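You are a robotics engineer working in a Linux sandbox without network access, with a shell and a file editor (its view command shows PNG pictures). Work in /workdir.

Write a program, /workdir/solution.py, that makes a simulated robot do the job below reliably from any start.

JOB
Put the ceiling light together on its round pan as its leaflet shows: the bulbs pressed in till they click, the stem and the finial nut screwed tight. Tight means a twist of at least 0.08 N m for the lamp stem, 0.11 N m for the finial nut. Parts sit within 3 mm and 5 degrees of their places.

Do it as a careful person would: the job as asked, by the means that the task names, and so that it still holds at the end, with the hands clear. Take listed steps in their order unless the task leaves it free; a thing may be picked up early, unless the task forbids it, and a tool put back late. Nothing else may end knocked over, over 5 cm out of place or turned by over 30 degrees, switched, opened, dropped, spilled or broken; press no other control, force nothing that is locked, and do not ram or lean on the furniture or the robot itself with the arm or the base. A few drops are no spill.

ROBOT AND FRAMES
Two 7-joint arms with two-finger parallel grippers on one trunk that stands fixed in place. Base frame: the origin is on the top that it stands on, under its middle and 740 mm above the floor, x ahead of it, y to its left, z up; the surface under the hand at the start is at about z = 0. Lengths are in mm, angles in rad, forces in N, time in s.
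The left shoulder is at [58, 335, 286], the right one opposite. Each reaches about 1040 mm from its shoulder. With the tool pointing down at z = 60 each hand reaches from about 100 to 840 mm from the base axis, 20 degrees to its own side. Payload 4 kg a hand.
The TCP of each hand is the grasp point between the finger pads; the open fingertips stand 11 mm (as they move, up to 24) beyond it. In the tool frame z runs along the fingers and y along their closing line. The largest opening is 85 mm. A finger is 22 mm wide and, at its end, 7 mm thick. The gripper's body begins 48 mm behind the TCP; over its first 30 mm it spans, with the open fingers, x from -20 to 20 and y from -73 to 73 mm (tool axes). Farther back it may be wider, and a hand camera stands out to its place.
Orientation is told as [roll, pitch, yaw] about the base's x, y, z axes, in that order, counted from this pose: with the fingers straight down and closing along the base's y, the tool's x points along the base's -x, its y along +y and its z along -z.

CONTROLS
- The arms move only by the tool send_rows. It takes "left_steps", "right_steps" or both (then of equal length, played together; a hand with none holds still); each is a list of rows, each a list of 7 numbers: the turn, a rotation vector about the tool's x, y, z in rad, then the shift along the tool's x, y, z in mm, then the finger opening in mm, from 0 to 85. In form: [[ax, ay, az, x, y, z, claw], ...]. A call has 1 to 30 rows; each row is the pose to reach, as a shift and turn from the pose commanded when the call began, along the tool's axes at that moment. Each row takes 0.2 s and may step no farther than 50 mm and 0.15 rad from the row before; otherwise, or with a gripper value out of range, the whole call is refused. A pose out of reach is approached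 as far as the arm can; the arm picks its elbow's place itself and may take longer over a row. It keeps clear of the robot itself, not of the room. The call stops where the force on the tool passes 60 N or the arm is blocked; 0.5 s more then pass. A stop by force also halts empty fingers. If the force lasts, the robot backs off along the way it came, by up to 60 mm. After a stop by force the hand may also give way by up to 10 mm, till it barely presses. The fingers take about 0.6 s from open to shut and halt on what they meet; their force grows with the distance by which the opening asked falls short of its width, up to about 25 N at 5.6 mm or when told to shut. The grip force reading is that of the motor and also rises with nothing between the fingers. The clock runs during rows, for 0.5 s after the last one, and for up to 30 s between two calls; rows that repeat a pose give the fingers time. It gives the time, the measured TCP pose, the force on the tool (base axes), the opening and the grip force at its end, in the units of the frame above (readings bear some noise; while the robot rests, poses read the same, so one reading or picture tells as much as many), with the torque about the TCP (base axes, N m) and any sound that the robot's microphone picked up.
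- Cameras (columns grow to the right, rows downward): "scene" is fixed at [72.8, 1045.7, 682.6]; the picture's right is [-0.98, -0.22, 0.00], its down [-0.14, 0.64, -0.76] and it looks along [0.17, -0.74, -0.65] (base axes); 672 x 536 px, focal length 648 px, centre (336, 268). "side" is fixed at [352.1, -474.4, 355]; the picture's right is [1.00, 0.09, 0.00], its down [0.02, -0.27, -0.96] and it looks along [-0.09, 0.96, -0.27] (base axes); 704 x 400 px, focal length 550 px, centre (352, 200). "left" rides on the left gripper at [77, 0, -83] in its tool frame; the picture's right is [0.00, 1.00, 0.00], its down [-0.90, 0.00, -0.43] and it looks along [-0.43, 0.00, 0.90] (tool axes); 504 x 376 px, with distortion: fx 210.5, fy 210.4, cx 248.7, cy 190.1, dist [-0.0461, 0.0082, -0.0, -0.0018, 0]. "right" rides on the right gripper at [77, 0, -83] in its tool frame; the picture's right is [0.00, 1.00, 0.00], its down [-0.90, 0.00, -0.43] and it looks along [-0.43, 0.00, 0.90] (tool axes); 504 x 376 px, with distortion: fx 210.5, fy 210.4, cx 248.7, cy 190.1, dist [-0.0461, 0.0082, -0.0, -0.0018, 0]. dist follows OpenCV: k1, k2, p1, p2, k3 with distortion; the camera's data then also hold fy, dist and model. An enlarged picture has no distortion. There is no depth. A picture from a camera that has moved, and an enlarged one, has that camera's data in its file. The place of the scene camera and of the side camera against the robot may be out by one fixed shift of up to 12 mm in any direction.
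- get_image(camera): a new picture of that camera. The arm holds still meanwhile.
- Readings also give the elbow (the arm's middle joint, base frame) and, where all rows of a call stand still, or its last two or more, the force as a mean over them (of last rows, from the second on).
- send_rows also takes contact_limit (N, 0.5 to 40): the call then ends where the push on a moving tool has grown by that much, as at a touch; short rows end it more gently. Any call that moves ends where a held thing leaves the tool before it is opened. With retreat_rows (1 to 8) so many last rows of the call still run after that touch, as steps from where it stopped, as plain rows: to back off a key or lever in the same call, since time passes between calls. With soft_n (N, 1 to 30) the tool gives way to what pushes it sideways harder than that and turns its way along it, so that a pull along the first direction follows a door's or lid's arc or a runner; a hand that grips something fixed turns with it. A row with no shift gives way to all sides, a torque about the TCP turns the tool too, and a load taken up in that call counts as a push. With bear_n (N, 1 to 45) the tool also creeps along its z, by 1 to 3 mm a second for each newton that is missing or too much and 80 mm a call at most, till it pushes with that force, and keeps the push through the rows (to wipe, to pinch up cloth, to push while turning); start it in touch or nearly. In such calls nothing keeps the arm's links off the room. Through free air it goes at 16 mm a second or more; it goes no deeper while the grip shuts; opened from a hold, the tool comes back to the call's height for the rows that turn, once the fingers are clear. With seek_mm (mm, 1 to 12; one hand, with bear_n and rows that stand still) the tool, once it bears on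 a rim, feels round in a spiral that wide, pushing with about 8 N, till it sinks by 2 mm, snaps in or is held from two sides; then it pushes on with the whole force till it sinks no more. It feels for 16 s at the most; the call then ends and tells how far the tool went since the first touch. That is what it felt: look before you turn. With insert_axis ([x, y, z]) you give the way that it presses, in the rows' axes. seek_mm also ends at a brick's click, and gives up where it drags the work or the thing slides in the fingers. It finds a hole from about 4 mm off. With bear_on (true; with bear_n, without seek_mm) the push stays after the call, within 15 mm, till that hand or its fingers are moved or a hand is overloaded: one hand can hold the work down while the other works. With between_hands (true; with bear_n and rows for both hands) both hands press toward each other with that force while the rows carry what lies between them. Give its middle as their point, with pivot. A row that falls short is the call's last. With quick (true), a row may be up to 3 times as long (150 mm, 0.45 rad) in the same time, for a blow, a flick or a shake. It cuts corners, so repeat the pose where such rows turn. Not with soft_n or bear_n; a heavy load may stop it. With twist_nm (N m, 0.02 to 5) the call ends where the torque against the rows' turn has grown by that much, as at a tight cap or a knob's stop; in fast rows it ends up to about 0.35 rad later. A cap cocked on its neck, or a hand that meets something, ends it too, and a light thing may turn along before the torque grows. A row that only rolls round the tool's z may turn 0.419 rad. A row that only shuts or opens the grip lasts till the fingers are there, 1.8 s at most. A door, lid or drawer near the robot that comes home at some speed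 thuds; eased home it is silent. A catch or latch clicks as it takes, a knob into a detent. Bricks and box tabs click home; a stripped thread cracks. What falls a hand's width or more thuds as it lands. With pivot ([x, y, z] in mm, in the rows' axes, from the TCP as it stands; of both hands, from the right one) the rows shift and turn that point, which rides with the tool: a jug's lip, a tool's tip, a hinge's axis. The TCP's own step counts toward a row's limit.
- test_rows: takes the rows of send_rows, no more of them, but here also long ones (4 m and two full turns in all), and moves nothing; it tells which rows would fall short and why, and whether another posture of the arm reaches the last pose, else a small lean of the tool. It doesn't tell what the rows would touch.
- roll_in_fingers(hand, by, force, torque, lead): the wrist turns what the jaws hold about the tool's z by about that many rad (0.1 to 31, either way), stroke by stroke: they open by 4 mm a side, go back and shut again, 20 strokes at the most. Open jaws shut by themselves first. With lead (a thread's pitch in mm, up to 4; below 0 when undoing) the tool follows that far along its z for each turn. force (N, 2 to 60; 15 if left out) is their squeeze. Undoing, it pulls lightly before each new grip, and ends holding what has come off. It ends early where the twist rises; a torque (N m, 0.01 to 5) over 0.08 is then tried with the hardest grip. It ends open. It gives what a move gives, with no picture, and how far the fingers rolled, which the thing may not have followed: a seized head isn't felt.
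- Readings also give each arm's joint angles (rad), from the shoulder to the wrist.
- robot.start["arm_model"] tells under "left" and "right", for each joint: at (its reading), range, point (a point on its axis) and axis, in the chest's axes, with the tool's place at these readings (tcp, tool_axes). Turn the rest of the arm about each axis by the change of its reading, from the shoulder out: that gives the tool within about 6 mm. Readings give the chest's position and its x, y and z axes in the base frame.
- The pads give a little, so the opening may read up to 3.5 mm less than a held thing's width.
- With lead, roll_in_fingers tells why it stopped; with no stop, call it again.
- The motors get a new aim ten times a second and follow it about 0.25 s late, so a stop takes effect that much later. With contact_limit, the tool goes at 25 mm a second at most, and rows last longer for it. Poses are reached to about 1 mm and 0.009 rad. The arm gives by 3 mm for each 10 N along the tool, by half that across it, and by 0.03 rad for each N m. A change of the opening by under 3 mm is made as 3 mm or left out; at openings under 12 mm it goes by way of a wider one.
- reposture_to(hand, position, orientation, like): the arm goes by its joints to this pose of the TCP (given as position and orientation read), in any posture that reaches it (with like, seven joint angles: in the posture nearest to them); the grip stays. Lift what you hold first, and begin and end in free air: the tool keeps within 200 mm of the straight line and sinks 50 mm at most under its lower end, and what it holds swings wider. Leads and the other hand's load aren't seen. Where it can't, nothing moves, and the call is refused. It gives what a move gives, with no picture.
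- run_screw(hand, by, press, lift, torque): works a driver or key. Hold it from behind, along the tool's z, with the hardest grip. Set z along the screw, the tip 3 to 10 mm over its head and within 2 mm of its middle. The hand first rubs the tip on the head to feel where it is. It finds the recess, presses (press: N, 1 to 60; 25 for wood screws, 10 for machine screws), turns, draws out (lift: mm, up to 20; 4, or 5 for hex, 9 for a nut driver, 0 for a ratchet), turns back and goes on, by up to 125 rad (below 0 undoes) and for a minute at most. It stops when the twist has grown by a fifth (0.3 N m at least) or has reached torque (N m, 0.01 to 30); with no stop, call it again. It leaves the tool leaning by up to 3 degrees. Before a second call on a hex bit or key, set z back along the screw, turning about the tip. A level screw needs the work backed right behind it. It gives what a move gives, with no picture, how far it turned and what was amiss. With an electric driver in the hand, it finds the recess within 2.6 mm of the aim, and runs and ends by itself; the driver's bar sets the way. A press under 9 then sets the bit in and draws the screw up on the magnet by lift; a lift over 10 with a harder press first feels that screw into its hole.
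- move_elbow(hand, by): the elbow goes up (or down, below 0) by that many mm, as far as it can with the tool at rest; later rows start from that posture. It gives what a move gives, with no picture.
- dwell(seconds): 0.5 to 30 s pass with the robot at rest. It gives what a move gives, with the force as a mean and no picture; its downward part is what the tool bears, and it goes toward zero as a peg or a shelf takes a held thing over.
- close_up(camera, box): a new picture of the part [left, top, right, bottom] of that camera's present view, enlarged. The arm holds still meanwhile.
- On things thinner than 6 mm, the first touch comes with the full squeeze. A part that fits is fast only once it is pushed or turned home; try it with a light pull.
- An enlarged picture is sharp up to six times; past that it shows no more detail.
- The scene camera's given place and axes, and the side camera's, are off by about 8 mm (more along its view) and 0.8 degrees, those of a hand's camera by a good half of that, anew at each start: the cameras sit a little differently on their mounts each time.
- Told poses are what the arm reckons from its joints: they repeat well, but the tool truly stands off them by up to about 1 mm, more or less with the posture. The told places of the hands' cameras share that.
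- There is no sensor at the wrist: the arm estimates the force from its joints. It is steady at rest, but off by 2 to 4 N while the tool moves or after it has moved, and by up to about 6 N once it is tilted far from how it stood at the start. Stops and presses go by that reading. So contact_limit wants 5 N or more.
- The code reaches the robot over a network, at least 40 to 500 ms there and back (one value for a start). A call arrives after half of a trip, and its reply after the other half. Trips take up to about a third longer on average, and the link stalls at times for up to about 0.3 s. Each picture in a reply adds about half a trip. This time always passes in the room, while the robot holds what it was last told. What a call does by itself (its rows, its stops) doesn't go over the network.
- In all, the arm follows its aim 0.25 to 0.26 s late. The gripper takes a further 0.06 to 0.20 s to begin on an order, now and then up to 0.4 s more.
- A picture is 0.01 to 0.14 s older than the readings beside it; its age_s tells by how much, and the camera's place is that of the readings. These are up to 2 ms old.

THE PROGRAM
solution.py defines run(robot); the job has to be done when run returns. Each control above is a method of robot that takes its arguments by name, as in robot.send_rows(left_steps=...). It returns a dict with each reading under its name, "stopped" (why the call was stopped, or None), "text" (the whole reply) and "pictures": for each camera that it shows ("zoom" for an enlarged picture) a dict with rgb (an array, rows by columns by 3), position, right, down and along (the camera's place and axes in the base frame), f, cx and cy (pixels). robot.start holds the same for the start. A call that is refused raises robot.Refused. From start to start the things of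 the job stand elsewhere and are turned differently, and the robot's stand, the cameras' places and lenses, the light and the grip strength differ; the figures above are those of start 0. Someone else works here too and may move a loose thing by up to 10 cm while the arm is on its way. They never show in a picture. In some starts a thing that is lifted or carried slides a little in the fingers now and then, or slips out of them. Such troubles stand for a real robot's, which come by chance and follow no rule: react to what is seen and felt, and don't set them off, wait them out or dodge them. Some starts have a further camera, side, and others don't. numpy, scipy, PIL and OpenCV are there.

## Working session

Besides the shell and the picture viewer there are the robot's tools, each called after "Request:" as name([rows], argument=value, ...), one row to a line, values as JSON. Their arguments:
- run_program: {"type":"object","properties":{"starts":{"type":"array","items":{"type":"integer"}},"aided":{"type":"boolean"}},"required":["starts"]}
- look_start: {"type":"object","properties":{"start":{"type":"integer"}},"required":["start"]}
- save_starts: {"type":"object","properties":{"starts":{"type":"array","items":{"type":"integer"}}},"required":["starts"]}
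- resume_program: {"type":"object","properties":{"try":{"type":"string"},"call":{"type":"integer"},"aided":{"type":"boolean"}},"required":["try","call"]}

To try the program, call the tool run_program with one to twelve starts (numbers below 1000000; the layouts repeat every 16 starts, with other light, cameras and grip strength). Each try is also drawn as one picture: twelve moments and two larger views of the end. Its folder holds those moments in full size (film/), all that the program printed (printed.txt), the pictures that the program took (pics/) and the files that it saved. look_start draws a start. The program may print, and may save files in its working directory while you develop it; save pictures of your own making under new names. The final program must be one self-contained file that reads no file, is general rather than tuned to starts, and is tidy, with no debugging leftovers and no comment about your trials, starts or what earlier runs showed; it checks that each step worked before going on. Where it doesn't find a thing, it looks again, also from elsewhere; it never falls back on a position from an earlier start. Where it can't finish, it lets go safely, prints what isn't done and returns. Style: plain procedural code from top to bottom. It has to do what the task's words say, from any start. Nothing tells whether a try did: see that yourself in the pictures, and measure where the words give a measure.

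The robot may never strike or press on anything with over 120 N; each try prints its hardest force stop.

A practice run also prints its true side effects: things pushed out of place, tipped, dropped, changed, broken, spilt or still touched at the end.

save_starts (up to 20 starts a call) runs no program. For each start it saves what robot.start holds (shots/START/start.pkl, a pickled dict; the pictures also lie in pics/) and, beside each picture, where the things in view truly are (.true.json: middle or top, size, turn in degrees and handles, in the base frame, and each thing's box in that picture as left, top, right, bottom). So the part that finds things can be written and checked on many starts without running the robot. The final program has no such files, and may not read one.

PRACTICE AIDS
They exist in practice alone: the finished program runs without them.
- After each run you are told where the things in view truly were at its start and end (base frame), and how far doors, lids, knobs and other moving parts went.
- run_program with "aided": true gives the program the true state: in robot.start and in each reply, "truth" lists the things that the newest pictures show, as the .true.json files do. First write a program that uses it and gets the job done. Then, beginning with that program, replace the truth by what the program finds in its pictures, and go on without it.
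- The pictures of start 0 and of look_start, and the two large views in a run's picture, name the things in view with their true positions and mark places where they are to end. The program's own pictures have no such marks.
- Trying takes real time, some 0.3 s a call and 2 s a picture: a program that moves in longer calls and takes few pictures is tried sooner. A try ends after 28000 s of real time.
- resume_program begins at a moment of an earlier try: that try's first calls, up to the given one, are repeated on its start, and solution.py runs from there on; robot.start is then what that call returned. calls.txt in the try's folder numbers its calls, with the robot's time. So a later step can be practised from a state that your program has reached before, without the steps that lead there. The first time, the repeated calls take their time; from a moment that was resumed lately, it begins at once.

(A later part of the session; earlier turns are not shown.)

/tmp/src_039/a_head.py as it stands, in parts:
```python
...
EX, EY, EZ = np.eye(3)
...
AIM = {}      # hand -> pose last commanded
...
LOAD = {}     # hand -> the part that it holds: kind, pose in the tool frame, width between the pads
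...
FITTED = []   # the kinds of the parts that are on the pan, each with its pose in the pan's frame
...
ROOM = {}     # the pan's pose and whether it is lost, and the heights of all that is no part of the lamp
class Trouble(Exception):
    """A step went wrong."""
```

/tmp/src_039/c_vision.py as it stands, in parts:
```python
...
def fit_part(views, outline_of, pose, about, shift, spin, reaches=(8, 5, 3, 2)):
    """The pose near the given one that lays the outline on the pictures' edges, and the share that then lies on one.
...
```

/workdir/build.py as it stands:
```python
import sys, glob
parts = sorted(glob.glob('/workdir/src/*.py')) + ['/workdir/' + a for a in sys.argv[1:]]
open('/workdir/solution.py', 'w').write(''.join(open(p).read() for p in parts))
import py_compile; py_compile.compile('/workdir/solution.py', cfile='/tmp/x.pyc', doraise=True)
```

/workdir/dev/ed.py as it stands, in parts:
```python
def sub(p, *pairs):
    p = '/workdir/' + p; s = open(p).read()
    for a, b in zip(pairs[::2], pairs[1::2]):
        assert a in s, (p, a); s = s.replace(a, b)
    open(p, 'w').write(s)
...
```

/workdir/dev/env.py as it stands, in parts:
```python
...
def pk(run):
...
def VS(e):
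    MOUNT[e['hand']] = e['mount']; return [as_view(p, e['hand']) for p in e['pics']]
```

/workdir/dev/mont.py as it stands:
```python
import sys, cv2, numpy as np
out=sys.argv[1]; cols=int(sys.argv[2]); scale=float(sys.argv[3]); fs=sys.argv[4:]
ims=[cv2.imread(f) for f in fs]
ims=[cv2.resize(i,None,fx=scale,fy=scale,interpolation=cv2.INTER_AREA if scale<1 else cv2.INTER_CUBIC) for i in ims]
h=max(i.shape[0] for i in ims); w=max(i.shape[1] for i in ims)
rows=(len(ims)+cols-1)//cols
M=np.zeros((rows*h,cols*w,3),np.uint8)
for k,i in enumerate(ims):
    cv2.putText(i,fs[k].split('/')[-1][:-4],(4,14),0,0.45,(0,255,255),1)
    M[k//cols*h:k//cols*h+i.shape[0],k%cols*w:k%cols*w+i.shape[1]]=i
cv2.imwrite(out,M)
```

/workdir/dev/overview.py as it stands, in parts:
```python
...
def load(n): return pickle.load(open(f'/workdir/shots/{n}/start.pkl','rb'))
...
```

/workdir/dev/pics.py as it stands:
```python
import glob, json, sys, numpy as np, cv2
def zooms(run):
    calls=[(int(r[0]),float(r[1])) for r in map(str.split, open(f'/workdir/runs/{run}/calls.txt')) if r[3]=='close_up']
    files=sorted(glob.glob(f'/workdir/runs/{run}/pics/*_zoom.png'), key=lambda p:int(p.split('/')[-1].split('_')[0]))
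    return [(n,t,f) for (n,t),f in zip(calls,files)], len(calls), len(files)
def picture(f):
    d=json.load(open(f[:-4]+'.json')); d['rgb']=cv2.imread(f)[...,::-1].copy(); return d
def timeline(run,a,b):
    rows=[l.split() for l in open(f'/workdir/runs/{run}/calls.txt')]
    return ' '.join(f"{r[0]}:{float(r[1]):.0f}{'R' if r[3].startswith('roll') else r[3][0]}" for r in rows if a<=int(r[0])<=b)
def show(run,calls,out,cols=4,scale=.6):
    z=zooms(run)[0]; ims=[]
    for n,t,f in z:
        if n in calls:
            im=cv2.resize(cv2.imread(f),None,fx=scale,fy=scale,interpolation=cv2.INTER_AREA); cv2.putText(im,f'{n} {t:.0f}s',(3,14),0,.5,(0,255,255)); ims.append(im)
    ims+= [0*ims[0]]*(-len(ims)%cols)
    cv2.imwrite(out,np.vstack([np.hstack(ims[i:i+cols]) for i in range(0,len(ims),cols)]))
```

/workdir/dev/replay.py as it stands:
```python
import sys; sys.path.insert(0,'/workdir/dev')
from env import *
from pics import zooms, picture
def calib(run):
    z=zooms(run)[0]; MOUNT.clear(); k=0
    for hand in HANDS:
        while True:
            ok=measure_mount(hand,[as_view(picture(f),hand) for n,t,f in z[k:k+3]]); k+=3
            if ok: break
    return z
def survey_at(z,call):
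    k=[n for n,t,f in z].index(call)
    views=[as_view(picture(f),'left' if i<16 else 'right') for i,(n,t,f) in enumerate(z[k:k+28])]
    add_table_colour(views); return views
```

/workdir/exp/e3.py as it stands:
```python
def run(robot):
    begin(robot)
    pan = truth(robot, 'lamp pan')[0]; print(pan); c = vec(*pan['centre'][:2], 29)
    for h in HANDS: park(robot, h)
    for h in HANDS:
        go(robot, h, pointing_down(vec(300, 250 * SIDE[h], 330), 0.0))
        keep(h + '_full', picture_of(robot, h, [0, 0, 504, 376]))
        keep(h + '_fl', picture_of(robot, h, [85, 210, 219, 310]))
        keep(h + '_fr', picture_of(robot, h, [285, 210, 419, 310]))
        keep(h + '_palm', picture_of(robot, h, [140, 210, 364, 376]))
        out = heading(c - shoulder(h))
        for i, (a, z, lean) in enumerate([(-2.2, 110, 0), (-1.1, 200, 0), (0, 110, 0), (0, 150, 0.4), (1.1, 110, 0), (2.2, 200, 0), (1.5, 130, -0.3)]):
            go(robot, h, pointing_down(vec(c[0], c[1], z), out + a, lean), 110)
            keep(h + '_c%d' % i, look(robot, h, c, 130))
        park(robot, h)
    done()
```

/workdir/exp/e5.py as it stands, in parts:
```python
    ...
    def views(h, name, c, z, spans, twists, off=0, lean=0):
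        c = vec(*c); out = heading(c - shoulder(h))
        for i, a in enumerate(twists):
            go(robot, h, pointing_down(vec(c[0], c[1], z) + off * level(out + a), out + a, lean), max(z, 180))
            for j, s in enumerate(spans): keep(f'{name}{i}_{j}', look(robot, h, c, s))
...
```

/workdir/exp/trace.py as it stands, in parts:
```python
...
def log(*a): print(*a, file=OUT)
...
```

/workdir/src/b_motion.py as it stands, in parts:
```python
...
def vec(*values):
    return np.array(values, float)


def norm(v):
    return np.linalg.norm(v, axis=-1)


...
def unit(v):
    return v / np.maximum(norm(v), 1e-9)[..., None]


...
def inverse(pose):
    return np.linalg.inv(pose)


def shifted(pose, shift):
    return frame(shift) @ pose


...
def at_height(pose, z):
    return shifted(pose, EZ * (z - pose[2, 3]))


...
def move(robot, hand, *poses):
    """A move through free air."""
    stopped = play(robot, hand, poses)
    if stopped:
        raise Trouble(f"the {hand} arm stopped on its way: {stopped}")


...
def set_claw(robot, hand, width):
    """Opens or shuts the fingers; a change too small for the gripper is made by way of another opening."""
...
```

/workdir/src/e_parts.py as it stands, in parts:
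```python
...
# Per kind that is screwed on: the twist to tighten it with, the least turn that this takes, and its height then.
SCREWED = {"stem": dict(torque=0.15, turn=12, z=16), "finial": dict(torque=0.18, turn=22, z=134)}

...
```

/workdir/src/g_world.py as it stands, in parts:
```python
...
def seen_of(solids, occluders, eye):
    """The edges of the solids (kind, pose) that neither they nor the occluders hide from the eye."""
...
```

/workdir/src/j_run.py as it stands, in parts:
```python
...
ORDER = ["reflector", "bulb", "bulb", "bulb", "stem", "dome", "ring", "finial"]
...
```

```bash
cd /workdir && cat > /tmp/t.py <<'E'
import sys,time; sys.path.insert(0,'/workdir/dev')
from env import *
rows=[]
for run in sorted(os.listdir('runs')):
    if run[:3] not in ('036','038','039'): continue
    try: F=pk(run)['fits']
    except Exception: continue
    side=[e for e in F if 'sight_lamp' in e['name'] and len(e['pics'])==2 and len(e['fitted'])==5 and e['hand'] in e['load']]
    after=[e for e in F if 'sight_lamp' in e['name'] and len(e['pics'])==1 and len(e['fitted'])==6]
    dome=[e for e in F if 'sight_part' in e['name'] and len(e['fitted'])==6]
    if not side or not after: continue
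    e=side[-1]; views=VS(e); hand=e['hand']
    d=unit((e['pose'][:3,3]-views[0]['camera'][:3,3])*vec(1,1,0)); n=np.cross(EZ,d)
    ref=after[0]['pose'][:3,3]; ref2=dome[0]['pose'][:3,3]
    out=[]
    for sz,rise in ((16,0),(16.6,0),(17.2,0),(16.4,1.0)):
        fitted=[(k,at_height(s,sz) if k=='stem' else s) for k,s in e['fitted']]
        pan=e['start']; held=[('dome',inverse(pan)@e['tools'][hand]@e['load'][hand]['pose'])]
        firm=lambda eye: seen_of([('pan',np.eye(4))]+[f for f in fitted if f[0]=='stem'],fitted+held,eye)
        p,sh=fit_part(views,firm,pan,pan,(1,1,rise),(0,0,.01),(6,4,3,2))
        out+= [(p[:3,3]-ref)@d,(p[:3,3]-ref2)@d,sh]
    rows.append(out+[(p[:3,3]-ref)@n]); print(run,hand,np.round(rows[-1],2),round(e['pose'][2,3],1), round(p[2,3],1),flush=True)
print(np.mean(rows,0)); print(np.std(rows,0))
E
python3 /tmp/t.py
```

```text
036_start106 left [ 0.06 -0.18  0.58 -0.44 -0.68  0.62 -0.59 -0.83  0.61 -0.31 -0.56  0.62 -0.22] -0.2 -0.2
036_start136 left [ 0.9   0.61  0.53  0.84  0.54  0.54  0.42  0.12  0.54  0.85  0.55  0.53 -0.37] -0.2 -0.1
036_start142 left [-0.29 -0.05  0.48 -0.43 -0.19  0.52 -0.68 -0.44  0.49  0.5   0.74  0.46 -0.64] -0.2 -1.4
036_start145 left [ 0.5   0.52  0.49  0.25  0.27  0.53 -0.2  -0.18  0.53  0.09  0.1   0.51 -0.51] 0.2 0.6
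036_start155 right [ 1.2   1.15  0.57  0.83  0.78  0.59  0.5   0.45  0.57  0.97  0.92  0.56 -1.28] -0.6 -0.7
036_start80 left [1.2  0.95 0.59 0.92 0.67 0.6  0.76 0.52 0.59 0.91 0.67 0.6  0.64] -0.4 -0.3
036_start89 left [-0.16 -0.35  0.53 -0.22 -0.41  0.56 -0.3  -0.49  0.54  0.35  0.16  0.58  0.05] -0.3 -0.8
036_start96 left [ 0.29  0.05  0.58 -0.24 -0.47  0.62 -0.52 -0.76  0.62 -0.11 -0.35  0.62  0.29] -0.1 -0.1
038_start180 left [ 1.2   1.25  0.54  0.61  0.65  0.58  0.38  0.42  0.6   0.06  0.1   0.59 -0.3 ] -0.2 0.6
038_start181 left [-0.04 -0.4   0.57 -0.36 -0.72  0.59 -0.44 -0.8   0.55 -0.11 -0.47  0.59 -0.32] -0.3 -0.4
038_start182 left [ 0.31 -0.01  0.58 -0.22 -0.54  0.62 -0.64 -0.96  0.61  0.19 -0.13  0.62  0.48] 0.0 -0.2
038_start183 left [ 1.03  0.98  0.52  0.47  0.42  0.56 -0.05 -0.1   0.55  0.54  0.49  0.55 -0.94] -0.2 -0.0
038_start184 left [ 0.86  0.68  0.55  0.54  0.36  0.59  0.11 -0.07  0.57  0.93  0.75  0.61 -1.58] 0.2 -0.1
038_start185 left [ 0.44  0.31  0.49  0.13 -0.    0.54 -0.09 -0.22  0.52  0.12 -0.01  0.54 -0.47] -0.0 0.1
039_start186 left [-0.12 -0.19  0.54 -0.21 -0.29  0.57 -0.3  -0.37  0.59 -0.74 -0.82  0.58  0.81] -0.2 0.4
039_start187 right [ 1.25  1.13  0.49  0.69  0.57  0.57  0.43  0.3   0.56  0.36  0.24  0.55 -0.28] -0.5 -0.1
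039_start188 left [ 0.49  0.27  0.59  0.23  0.01  0.6  -0.26 -0.48  0.6  -0.45 -0.67  0.6   1.03] -0.0 0.9
039_start189 right [-0.03 -0.23  0.56 -0.12 -0.32  0.61 -0.34 -0.54  0.6   0.06 -0.13  0.6   0.46] 0.3 0.2
039_start190 left [1.58 1.45 0.46 1.48 1.35 0.5  1.33 1.2  0.52 1.29 1.16 0.49 0.71] -0.5 -0.2
039_start191 left [ 0.36  0.56  0.55  0.19  0.4   0.61 -0.02  0.19  0.59 -0.54 -0.33  0.61  0.15] -0.0 0.9
039_start192 left [ 0.22  0.19  0.49 -0.46 -0.5   0.57 -0.92 -0.95  0.57 -0.3  -0.34  0.51  0.34] -0.2 -0.1
[ 0.54  0.41  0.54  0.21  0.09  0.58 -0.07 -0.19  0.57  0.22  0.1   0.57 -0.09]
[0.54 0.56 0.04 0.53 0.55 0.03 0.53 0.55 0.03 0.54 0.54 0.05 0.67]
```

```bash
cd /workdir && cat exp/e2.py && python3 - <<'E'
import sys; sys.path.insert(0, '/workdir/dev')
from ed import *
sub('src/e_parts.py','dict(torque=0.15, turn=12, z=16)','dict(torque=0.15, turn=12, z=16.7)')
E
```

```text
DROPS = {(456.4, 598.6): (-90, -60, 150), (446.4, 501.0): (4, -3, 30), (415.8, 196.3): (-60, 140, 120), (457.8, 608.1): (6, 5, 12), (467.6, 276.9): (-3, 6, 40)}
_begin = begin
def begin(robot):
    _begin(robot)
    shift = next((v for k, v in DROPS.items() if norm(vec(*k) - robot.start['left_position'][:2]) < 0.3), None)
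    if shift is None: return
    log('FORCED', shift)
    ORDER[:] = ["stem", "bulb", "reflector", "dome", "ring", "finial", "bulb", "bulb"]
    dropped, plain = set(), pick
    def dropping(robot, kind):
        if len(FITTED) == 1 or CALLS[0] > 420: raise RuntimeError("enough")
        hand, spot = plain(robot, kind)
        if kind in dropped: return hand, spot
        dropped.add(kind)
        move(robot, hand, shifted(AIM[hand], shift[2] * EZ), shifted(AIM[hand], vec(*shift)))
        LOAD.clear(); set_claw(robot, hand, 60); log('!! FORCED DROP', kind, AIM[hand][:3, 3])
        raise Trouble('forced')
    globals()['pick'] = dropping
```

```bash
cd /workdir && python3 - <<'E'
import pickle
keys={n:tuple(pickle.load(open(f'shots/{n}/start.pkl','rb'))['left_position'][:2]) for n in (100,101,102,103,104,105)}
print(keys)
R,B,S,D,G,F="reflector","bulb","stem","dome","ring","finial"
plans={100:([R,S],[(R,0,0),(S,0,0)]),
       101:([R],[(R,-70,0)]),
       102:([R,B,B],[(B,0,0),None,(B,22,10)]),
       103:([R,B,B,B,S],[(S,10,6)]),
       104:([R,S,D,G,F],[(G,0,0),(F,0,0)]),
       105:([R,S,D,G,F],[(G,14,0),(F,9,0)])}
open('exp/e3.py','w').write('''
PLANS = %r
class Enough(BaseException): pass
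_begin, _sight_lamp, _take_stock = begin, sight_lamp, take_stock
DROPS = []
def begin(robot):
    _begin(robot)
    plan = next((v for k, v in PLANS.items() if norm(vec(*k) - robot.start['left_position'][:2]) < 0.3), None)
    if plan: ORDER[:], DROPS[:] = plan[0], [(d, i) for i, d in enumerate(plan[1]) if d]; log('FORCED', plan)
DONE = set()
def sight_lamp(robot, hand, spot):
    if hand in LOAD and DROPS and DROPS[0][0][0] == LOAD[hand]['kind'] and len(FITTED) not in DONE:
        (kind, a, b), _ = DROPS.pop(0); DONE.add(len(FITTED))
        out = unit((AIM[hand][:3, 3] - ROOM['pan'][:3, 3]) * vec(1, 1, 0)) if kind == 'reflector' else EX
        move(robot, hand, shifted(AIM[hand], a * out + b * EY))
        w = LOAD.pop(hand)['width']; set_claw(robot, hand, w + 5); set_claw(robot, hand, w + 5); log('!! FORCED DROP', kind, AIM[hand][:3, 3])
        raise Trouble('forced')
    return _sight_lamp(robot, hand, spot)
def take_stock(robot, setbacks):
    if setbacks > 2: raise Enough()
    return _take_stock(robot, setbacks)
_run2 = run
def run(robot):
    try: _run2(robot)
    except Enough: print('enough')
''' % {keys[n]:plans[n] for n in keys})
E
python3 build.py exp/trace.py exp/e3.py
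```

```text
{100: (413.8, 471.0), 101: (508.6, 542.9), 102: (437.7, 138.4), 103: (482.4, 577.5), 104: (499.8, 486.4), 105: (448.2, 503.4)}
```

Request:
run_program(starts=[100,101,102,103,104,105])

```text
start 100: the program ran to its end; ended at 437 s after 252 calls; force stops 0; side effects: none; picture: runs/041_start100/film.png
truly, at the start (base frame, mm): lamp pan middle [277.0, 494.0, 15.0], turned -89.0 degrees; reflector middle [200.0, 301.0, 20.0], turned 87.0 degrees; dome shade middle [342.0, 776.0, 59.0], turned 92.0 degrees; trim ring middle [479.0, 582.0, 4.0], turned -105.0 degrees; light bulb middle [484.0, 300.0, 11.0], turned -17.0 degrees; light bulb middle [469.0, 402.0, 11.0], turned 63.0 degrees; light bulb middle [326.0, 300.0, 10.0], turned 175.0 degrees; lamp stem middle [439.0, 480.0, 68.0], turned -81.0 degrees; finial nut middle [411.0, 645.0, 13.0], turned 124.0 degrees; zero tile middle [359.0, -8.0, 38.0], turned -90.0 degrees; sign post middle [355.0, 80.0, 47.0], turned -90.0 degrees; nine tile middle [359.0, -60.0, 38.0], turned -90.0 degrees; five tile middle [359.0, -112.0, 38.0], turned -90.0 degrees; ball cap middle [270.0, 75.0, 18.0], turned -90.0 degrees; stem block middle [439.0, 480.0, 13.0], turned -81.0 degrees; dollar tile middle [359.0, -164.0, 38.0], turned -90.0 degrees
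truly, at the end (base frame, mm): lamp pan middle [277.0, 494.0, 15.0], turned -89.0 degrees; reflector middle [401.0, 576.0, 42.0], turned -96.0 degrees; dome shade middle [342.0, 776.0, 59.0], turned 92.0 degrees; trim ring middle [479.0, 582.0, 4.0], turned -105.0 degrees; light bulb middle [484.0, 300.0, 11.0], turned -17.0 degrees; light bulb middle [469.0, 402.0, 11.0], turned 63.0 degrees; light bulb middle [326.0, 300.0, 10.0], turned 175.0 degrees; lamp stem middle [439.0, 480.0, 68.0], turned -81.0 degrees; finial nut middle [411.0, 645.0, 13.0], turned 124.0 degrees; stem block middle [439.0, 480.0, 13.0], turned -81.0 degrees; six tile middle [359.0, -372.0, 38.0], turned -90.0 degrees
Setback: the reflector slipped out of the left hand
Setback: forced
Setback: no reflector was seen
enough

start 101: the program ran to its end; ended at 342 s after 253 calls; force stops 0; side effects: none; picture: runs/041_start101/film.png
truly, at the start (base frame, mm): lamp pan middle [275.0, 438.0, 15.0], turned -93.0 degrees; reflector middle [198.0, 197.0, 20.0], turned 98.0 degrees; dome shade middle [258.0, 726.0, 59.0], turned -6.0 degrees; trim ring middle [337.0, 250.0, 4.0], turned -26.0 degrees; light bulb middle [462.0, 363.0, 11.0], turned 102.0 degrees; light bulb middle [414.0, 73.0, 11.0], turned 18.0 degrees; light bulb middle [469.0, 308.0, 11.0], turned 152.0 degrees; lamp stem middle [433.0, 425.0, 68.0], turned -100.0 degrees; finial nut middle [426.0, 756.0, 13.0], turned 57.0 degrees; leaflet middle [613.0, 456.0, 133.0], turned -92.0 degrees; sign post middle [355.0, 30.0, 47.0], turned -90.0 degrees; stem block middle [433.0, 425.0, 13.0], turned -100.0 degrees; zero tile middle [359.0, -58.0, 38.0], turned -90.0 degrees; ball cap middle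 [270.0, 25.0, 18.0], turned -90.0 degrees; nine tile middle [359.0, -110.0, 38.0], turned -90.0 degrees; five tile middle [359.0, -162.0, 38.0], turned -90.0 degrees
truly, at the end (base frame, mm): lamp pan middle [275.0, 438.0, 15.0], turned -93.0 degrees; reflector middle [344.0, 402.0, 82.0], turned -87.0 degrees; dome shade middle [258.0, 726.0, 59.0], turned -6.0 degrees; trim ring middle [337.0, 250.0, 4.0], turned -26.0 degrees; light bulb middle [462.0, 363.0, 11.0], turned 102.0 degrees; light bulb middle [414.0, 73.0, 11.0], turned 18.0 degrees; light bulb middle [469.0, 308.0, 11.0], turned 152.0 degrees; lamp stem middle [391.0, 437.0, 67.0], turned -102.0 degrees; finial nut middle [426.0, 756.0, 13.0], turned 57.0 degrees; six tile middle [359.0, -422.0, 38.0], turned -90.0 degrees; stem block middle [425.0, 427.0, 22.0], turned -100.0 degrees
Setback: the left hand didn't get hold of the reflector
Setback: forced
Setback: no reflector was seen
enough

start 102: the program ran to its end; ended at 789 s after 473 calls; force stops 0; side effects: none; picture: runs/041_start102/film.png
truly, at the start (base frame, mm): lamp pan middle [305.0, 10.0, 15.0], turned -90.0 degrees; reflector middle [252.0, -265.0, 20.0], turned -73.0 degrees; dome shade middle [345.0, 254.0, 59.0], turned -137.0 degrees; trim ring middle [143.0, -60.0, 4.0], turned 7.0 degrees; light bulb middle [466.0, -211.0, 11.0], turned -19.0 degrees; light bulb middle [150.0, -52.0, 19.0], turned -86.0 degrees; light bulb middle [499.0, -123.0, 10.0], turned 40.0 degrees; lamp stem middle [472.0, -16.0, 68.0], turned -108.0 degrees; finial nut middle [464.0, 51.0, 13.0], turned 96.0 degrees; leaflet middle [619.0, 10.0, 133.0], turned -90.0 degrees; stem block middle [472.0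, -16.0, 13.0], turned -108.0 degrees; bulb block middle [420.0, -190.0, 9.0], turned -90.0 degrees; sign post middle [355.0, -420.0, 47.0], turned -90.0 degrees; ball cap middle [270.0, -425.0, 18.0], turned -90.0 degrees; zero tile middle [359.0, -508.0, 38.0], turned -90.0 degrees
truly, at the end (base frame, mm): lamp pan middle [304.0, 10.0, 15.0], turned -90.0 degrees; reflector middle [304.0, 9.0, 28.0], turned -89.0 degrees; dome shade middle [345.0, 254.0, 59.0], turned -137.0 degrees; trim ring middle [143.0, -60.0, 4.0], turned 7.0 degrees; light bulb middle [326.0, 47.0, 50.0], turned 87.0 degrees; light bulb middle [326.0, -28.0, 50.0], turned -89.0 degrees; light bulb middle [499.0, -123.0, 10.0], turned 40.0 degrees; lamp stem middle [472.0, -16.0, 68.0], turned -108.0 degrees; finial nut middle [464.0, 51.0, 13.0], turned 96.0 degrees; two tile middle [360.0, -716.0, 38.0], turned -90.0 degrees; dollar tile middle [360.0, -664.0, 38.0], turned -90.0 degrees; zero tile middle [360.0, -768.0, 38.0], turned -90.0 degrees; sign plinth middle [250.0, -690.0, 19.0], turned -90.0 degrees; five tile middle [360.0, -612.0, 38.0], turned -90.0 degrees; three tile middle [360.0, -820.0, 38.0], turned -90.0 degrees; tile rack middle [360.0, -690.0, 8.0], turned -90.0 degrees
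Setback: forced
Setback: the bulb didn't go down into its place
Setback: forced

start 103: the program ran to its end; ended at 789 s after 425 calls; force stops 0; side effects: none; picture: runs/041_start103/film.png
truly, at the start (base frame, mm): lamp pan middle [286.0, 137.0, 15.0], turned -92.0 degrees; reflector middle [267.0, -175.0, 20.0], turned -96.0 degrees; dome shade middle [263.0, 366.0, 59.0], turned -11.0 degrees; trim ring middle [446.0, 150.0, 4.0], turned 66.0 degrees; light bulb middle [521.0, -158.0, 11.0], turned 57.0 degrees; light bulb middle [357.0, -47.0, 11.0], turned -174.0 degrees; light bulb middle [101.0, 80.0, 11.0], turned 90.0 degrees; lamp stem middle [469.0, 37.0, 68.0], turned -81.0 degrees; finial nut middle [429.0, 311.0, 13.0], turned -30.0 degrees; stem block middle [469.0, 37.0, 13.0], turned -81.0 degrees; bulb block middle [420.0, -90.0, 9.0], turned -90.0 degrees; leaflet middle [611.0, 132.0, 133.0], turned -89.0 degrees; sign post middle [355.0, -320.0, 47.0], turned -90.0 degrees
truly, at the end (base frame, mm): lamp pan middle [286.0, 137.0, 15.0], turned -92.0 degrees; reflector middle [287.0, 137.0, 28.0], turned -92.0 degrees; dome shade middle [263.0, 366.0, 59.0], turned -11.0 degrees; trim ring middle [446.0, 150.0, 4.0], turned 65.0 degrees; light bulb middle [309.0, 174.0, 50.0], turned -93.0 degrees; light bulb middle [306.0, 99.0, 50.0], turned -92.0 degrees; light bulb middle [243.0, 139.0, 50.0], turned 87.0 degrees; lamp stem middle [416.0, 121.0, 16.0], turned 142.0 degrees; finial nut middle [429.0, 311.0, 13.0], turned -30.0 degrees; three tile middle [359.0, -720.0, 38.0], turned -90.0 degrees; zero tile middle [359.0, -668.0, 38.0], turned -90.0 degrees; six tile middle [359.0, -772.0, 38.0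], turned -90.0 degrees; stem block middle [469.0, 38.0, 13.0], turned -81.0 degrees; two tile middle [359.0, -616.0, 38.0], turned -90.0 degrees; sign plinth middle [250.0, -590.0, 19.0], turned -90.0 degrees; dollar tile middle [359.0, -564.0, 38.0], turned -90.0 degrees
Setback: forced
Setback: no stem was seen
Setback: the stem isn't where it was
enough

start 104: the program ran to its end; ended at 1046 s after 475 calls; force stops 0; side effects: none; picture: runs/041_start104/film.png
truly, at the start (base frame, mm): lamp pan middle [263.0, 149.0, 15.0], turned -89.0 degrees; reflector middle [152.0, -169.0, 20.0], turned 60.0 degrees; dome shade middle [276.0, 365.0, 59.0], turned -173.0 degrees; trim ring middle [471.0, 382.0, 4.0], turned 91.0 degrees; light bulb middle [333.0, -242.0, 11.0], turned -156.0 degrees; light bulb middle [467.0, -255.0, 11.0], turned -67.0 degrees; light bulb middle [290.0, -80.0, 11.0], turned 24.0 degrees; lamp stem middle [444.0, 41.0, 68.0], turned -85.0 degrees; finial nut middle [449.0, 277.0, 13.0], turned -38.0 degrees; stem block middle [444.0, 41.0, 13.0], turned -85.0 degrees; bulb block middle [420.0, -90.0, 9.0], turned -90.0 degrees; leaflet middle [614.0, 58.0, 133.0], turned -90.0 degrees; sign post middle [355.0, -320.0, 47.0], turned -90.0 degrees; ball cap middle [270.0, -325.0, 18.0], turned -90.0 degrees
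truly, at the end (base frame, mm): lamp pan middle [264.0, 149.0, 15.0], turned -90.0 degrees; dome shade middle [263.0, 149.0, 67.0], turned 128.0 degrees; trim ring middle [264.0, 149.0, 130.0], turned 80.0 degrees; light bulb middle [333.0, -242.0, 11.0], turned -156.0 degrees; light bulb middle [467.0, -255.0, 11.0], turned -67.0 degrees; light bulb middle [290.0, -80.0, 11.0], turned 24.0 degrees; lamp stem middle [264.0, 149.0, 79.0], turned -68.0 degrees; finial nut middle [264.0, 149.0, 153.0], turned 102.0 degrees; three tile middle [360.0, -720.0, 38.0], turned -90.0 degrees; zero tile middle [360.0, -668.0, 38.0], turned -90.0 degrees; six tile middle [360.0, -772.0, 38.0], turned -90.0 degrees; two tile middle [360.0, -616.0, 38.0], turned -90.0 degrees; sign plinth middle [250.0, -590.0, 19.0], turned -90.0 degrees; dollar tile middle [360.0, -564.0, 38.0], turned -90.0 degrees; tile rack middle [360.0, -590.0, 8.0], turned -90.0 degrees; five tile middle [359.0, -512.0, 38.0], turned -90.0 degrees
Setback: forced
Setback: forced

start 105: the program ran to its end; ended at 995 s after 494 calls; force stops 0; side effects: none; picture: runs/041_start105/film.png
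truly, at the start (base frame, mm): lamp pan middle [298.0, 422.0, 15.0], turned -79.0 degrees; reflector middle [249.0, 135.0, 20.0], turned -178.0 degrees; dome shade middle [230.0, 684.0, 59.0], turned 39.0 degrees; trim ring middle [466.0, 484.0, 4.0], turned 78.0 degrees; light bulb middle [259.0, 268.0, 11.0], turned 173.0 degrees; light bulb middle [414.0, 39.0, 11.0], turned 30.0 degrees; light bulb middle [366.0, 234.0, 11.0], turned -176.0 degrees; lamp stem middle [471.0, 339.0, 68.0], turned -101.0 degrees; finial nut middle [489.0, 679.0, 13.0], turned 33.0 degrees; sign post middle [355.0, -20.0, 47.0], turned -90.0 degrees; zero tile middle [359.0, -108.0, 38.0], turned -90.0 degrees; ball cap middle [270.0, -25.0, 18.0], turned -90.0 degrees; leaflet middle [613.0, 364.0, 133.0], turned -90.0 degrees; nine tile middle [359.0, -160.0, 38.0], turned -90.0 degrees; bulb block middle [420.0, 210.0, 9.0], turned -90.0 degrees; stem block middle [471.0, 339.0, 13.0], turned -101.0 degrees
truly, at the end (base frame, mm): lamp pan middle [299.0, 422.0, 15.0], turned -79.0 degrees; reflector middle [299.0, 422.0, 28.0], turned -79.0 degrees; dome shade middle [300.0, 422.0, 67.0], turned 6.0 degrees; trim ring middle [298.0, 422.0, 130.0], turned 83.0 degrees; light bulb middle [259.0, 268.0, 11.0], turned 173.0 degrees; light bulb middle [414.0, 39.0, 11.0], turned 30.0 degrees; light bulb middle [366.0, 234.0, 11.0], turned -176.0 degrees; lamp stem middle [299.0, 422.0, 78.0], turned -73.0 degrees; finial nut middle [480.0, 476.0, 13.0], turned -54.0 degrees; stem block middle [471.0, 339.0, 13.0], turned -101.0 degrees; bulb block middle [420.0, 210.0, 9.0], turned -90.0 degrees; leaflet middle [613.0, 364.0, 133.0], turned -90.0 degrees; six tile middle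 [359.0, -472.0, 38.0], turned -90.0 degrees; three tile middle [359.0, -420.0, 38.0], turned -90.0 degrees
Setback: forced
Setback: the finial isn't where it was
Setback: the finial isn't where it was
Setback: forced
enough
```

```bash
cd /workdir; grep -v "^   #" runs/041_start105/log.txt | grep -v "sight_load\|sight_lamp\| rel " | tail -62 | cut -c1-170; grep -v "^   #" runs/041_start103/log.txt | tail -22 | cut -c1-170
```

```text
== fit_load ['left'] after call 104
      fit f115_009_hover share 0.68 [298.5, 422.4, -0.3] [0.0, -0.0, -79.0] moved [-0.5, 0.8, 0.7]
   high reflector 0.5
      fit f122_012_sight_part share 0.86 [298.4, 422.5, 7.5] [-0.1, 0.0, -79.0] moved [-0.0, 0.3, 0.4]
== pick ['stem'] after call 122
   plan stem [472.3, 339.3, 7.0] [-0.0, -0.0, -0.0]: cost 0.01 left width 22.5 spot None
      fit f126_013_sight_part share 0.72 [471.0, 339.1, 5.5] [0.1, -0.2, -0.0] moved [-0.4, -0.2, -1.5]
== fit_load ['left'] after call 130
   high stem 0.2
== pick ['dome'] after call 163
   plan dome [230.5, 684.8, -0.1] [-0.0, -0.0, 0.0]: cost 0.01 left width 39 spot None
      fit f167_019_sight_part share 0.99 [229.1, 684.6, -1.0] [0.1, -0.0, 0.0] moved [-0.6, -0.2, -1.0]
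== fit_load ['left'] after call 171
   high dome 0.7
      fit f186_027_sight_part share 0.94 [299.7, 422.5, 7.1] [0.0, -0.0, -29.4] moved [-1.7, -0.8, -4.6]
== pick ['ring'] after call 186
   plan ring [467.2, 484.7, 0.6] [-0.0, -0.0, 0.0]: cost 0.01 left width 42 spot None
      fit f191_028_sight_part share 0.87 [465.8, 484.4, -0.1] [0.1, -0.1, -0.0] moved [-0.6, -0.3, -0.7]
== fit_load ['left'] after call 195
!! FORCED DROP ring [314.60238876 423.26372363 226.58239888]
!! TROUBLE in hover: forced
== take_stock [] after call 200
   MAP pan [300.6, 422.4, 3.7] [-0.0, 0.0, -112.0] 
      finial [487.3, 684.9, 10.9] 
      ring [496.0, 455.2, 4.5]
== pick ['ring'] after call 265
   plan ring [496.0, 455.2, 1.0] [-0.0, -0.0, -0.0]: cost 0.53 left width 42 spot None
      fit f272_029_sight_part share 0.79 [494.0, 454.9, 0.5] [0.0, 0.0, -0.0] moved [0.4, -0.4, -0.5]
== fit_load ['left'] after call 276
   high ring 11.2
   high ring 11.1
   high ring -1.4
      fit f296_037_sight_part share 0.78 [297.5, 422.4, 125.9] [0.4, 0.5, -109.2] moved [-1.5, -1.4, -4.1]
== pick ['finial'] after call 296
   plan finial [496.0, 671.5, 22.2] [39.7, -142.0, -72.5]: cost 2.67 left width 26.0 spot [340.  77.]
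      fit f300_038_sight_part share 0.56 [475.1, 699.1, 22.7] [-56.5, 144.6, -77.5] moved [-0.2, -0.4, 0.4]
   plan finial [475.1, 699.1, 22.7] [-56.5, 144.6, -77.5]: cost 2.79 left width 23.0 spot [347.  50.]
      fit f305_039_sight_part share 0.40 [480.9, 690.2, 24.4] [-29.6, 141.3, -62.2] moved [0.3, 0.1, 1.7]
!! TROUBLE in sight_part: the finial isn't where it was
== take_stock [] after call 305
   MAP pan [298.9, 422.4, 4.0] [0.0, 0.0, -160.4] 
      finial [487.2, 684.9, 11.8]
== pick ['finial'] after call 372
   plan finial [495.7, 671.4, 23.2] [39.4, -142.4, -73.0]: cost 2.67 left width 23.0 spot [347.  50.]
      fit f376_040_sight_part share 0.44 [489.1, 676.6, 26.7] [-86.6, -92.2, -13.6] moved [-0.1, -0.8, 3.5]
!! TROUBLE in sight_part: the finial isn't where it was
== take_stock [] after call 376
   MAP pan [298.7, 422.5, 4.0] [-0.0, 0.0, -26.6] 
      finial [490.3, 679.6, 12.2]
== pick ['finial'] after call 439
   plan finial [479.5, 696.0, 12.5] [88.0, 26.3, 26.0]: cost 3.54 left width 39.1 spot [340.  77.]
      fit f443_041_sight_part share 0.72 [478.5, 695.9, 12.8] [94.5, 2.5, 49.4] moved [0.6, -0.1, 0.4]
== put_down ['left'] after call 447
== pick ['finial'] after call 455
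   plan finial [339.8, 76.9, 12.6] [87.8, -23.5, -23.5]: cost 0.01 right width 23.0 spot None
      fit f467_042_sight_part share 0.85 [339.5, 76.6, 12.6] [13.3, -100.5, 80.1] moved [-0.3, -0.4, 0.0]
== hand_over ['right'] after call 471
      fit f479_046_hand_over share 0.70 [440.3, -25.5, 114.6] [-0.1, 69.4, 165.9] moved [1.0, 1.1, 1.4]
== fit_load ['left'] after call 489
!! FORCED DROP finial [307.68734179 422.53026073 214.11182903]
!! TROUBLE in hover: forced
maxrss 299 cpu 121 real 1246
      fit f265_051_sight_load share 0.95 [242.4, 137.1, 60.6] [-1.3, -0.9, 87.9] moved [-0.2, -0.6, -1.5]
      fit f265_052_sight_load share 0.95 [242.4, 137.1, 60.2] [-1.6, -1.2, 87.9] moved [0.1, -0.5, -3.4]
      rel [-1.3, -0.1, 58.7] [140.9, -111.2, -1.2]
   high bulb 1.1
== pick ['stem'] after call 270
   plan stem [469.5, 36.6, 6.9] [0.0, -0.0, -19.7]: cost 0.01 left width 22.5 spot None
      fit f281_053_sight_part share 0.81 [469.2, 36.5, 6.5] [-0.0, 0.0, -19.7] moved [-0.4, -0.1, -0.4]
== fit_load ['left'] after call 285
!! FORCED DROP stem [296.7444253  143.91520197 166.05233491]
!! TROUBLE in hover: forced
== take_stock [] after call 290
   MAP pan [287.0, 136.4, 0.2] [0.0, -0.0, -92.3]
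== pick ['stem'] after call 358
!! TROUBLE in pick: no stem was seen
== take_stock [] after call 358
   MAP pan [286.9, 136.8, 0.2] [0.0, -0.0, -92.1] 
      stem [219.0, 156.9, 57.7]
== pick ['stem'] after call 418
   plan stem [239.2, 185.6, 108.9] [138.4, -47.7, -12.6]: cost 14.12 left width 12 spot [ 470. -218.]
      fit f425_054_sight_part share 0.33 [235.0, 185.4, 108.6] [-26.2, -152.4, 38.1] moved [0.1, -0.4, -0.3]
!! TROUBLE in sight_part: the stem isn't where it was
maxrss 274 cpu 629 real 1535
```

```bash
cd /workdir && ls runs/041_start105/*sight_part.jpg | tail -5; ls runs/041_start100/film; python3 dev/mont.py view/m12.png 3 0.8 $(ls runs/041_start105/*sight_part.jpg | tail -3) $(ls runs/041_start100/film/* | tail -1) $(ls runs/041_start101/film/* | tail -1) $(ls runs/041_start103/film/* | tail -1)
```

```text
runs/041_start105/f300_038_sight_part.jpg
runs/041_start105/f305_039_sight_part.jpg
runs/041_start105/f376_040_sight_part.jpg
runs/041_start105/f443_041_sight_part.jpg
runs/041_start105/f467_042_sight_part.jpg
00_0s.png
01_26s.png
02_45s.png
03_71s.png
04_92s.png
05_120s.png
06_144s.png
07_192s.png
08_240s.png
09_302s.png
10_356s.png
11_437s.png
```

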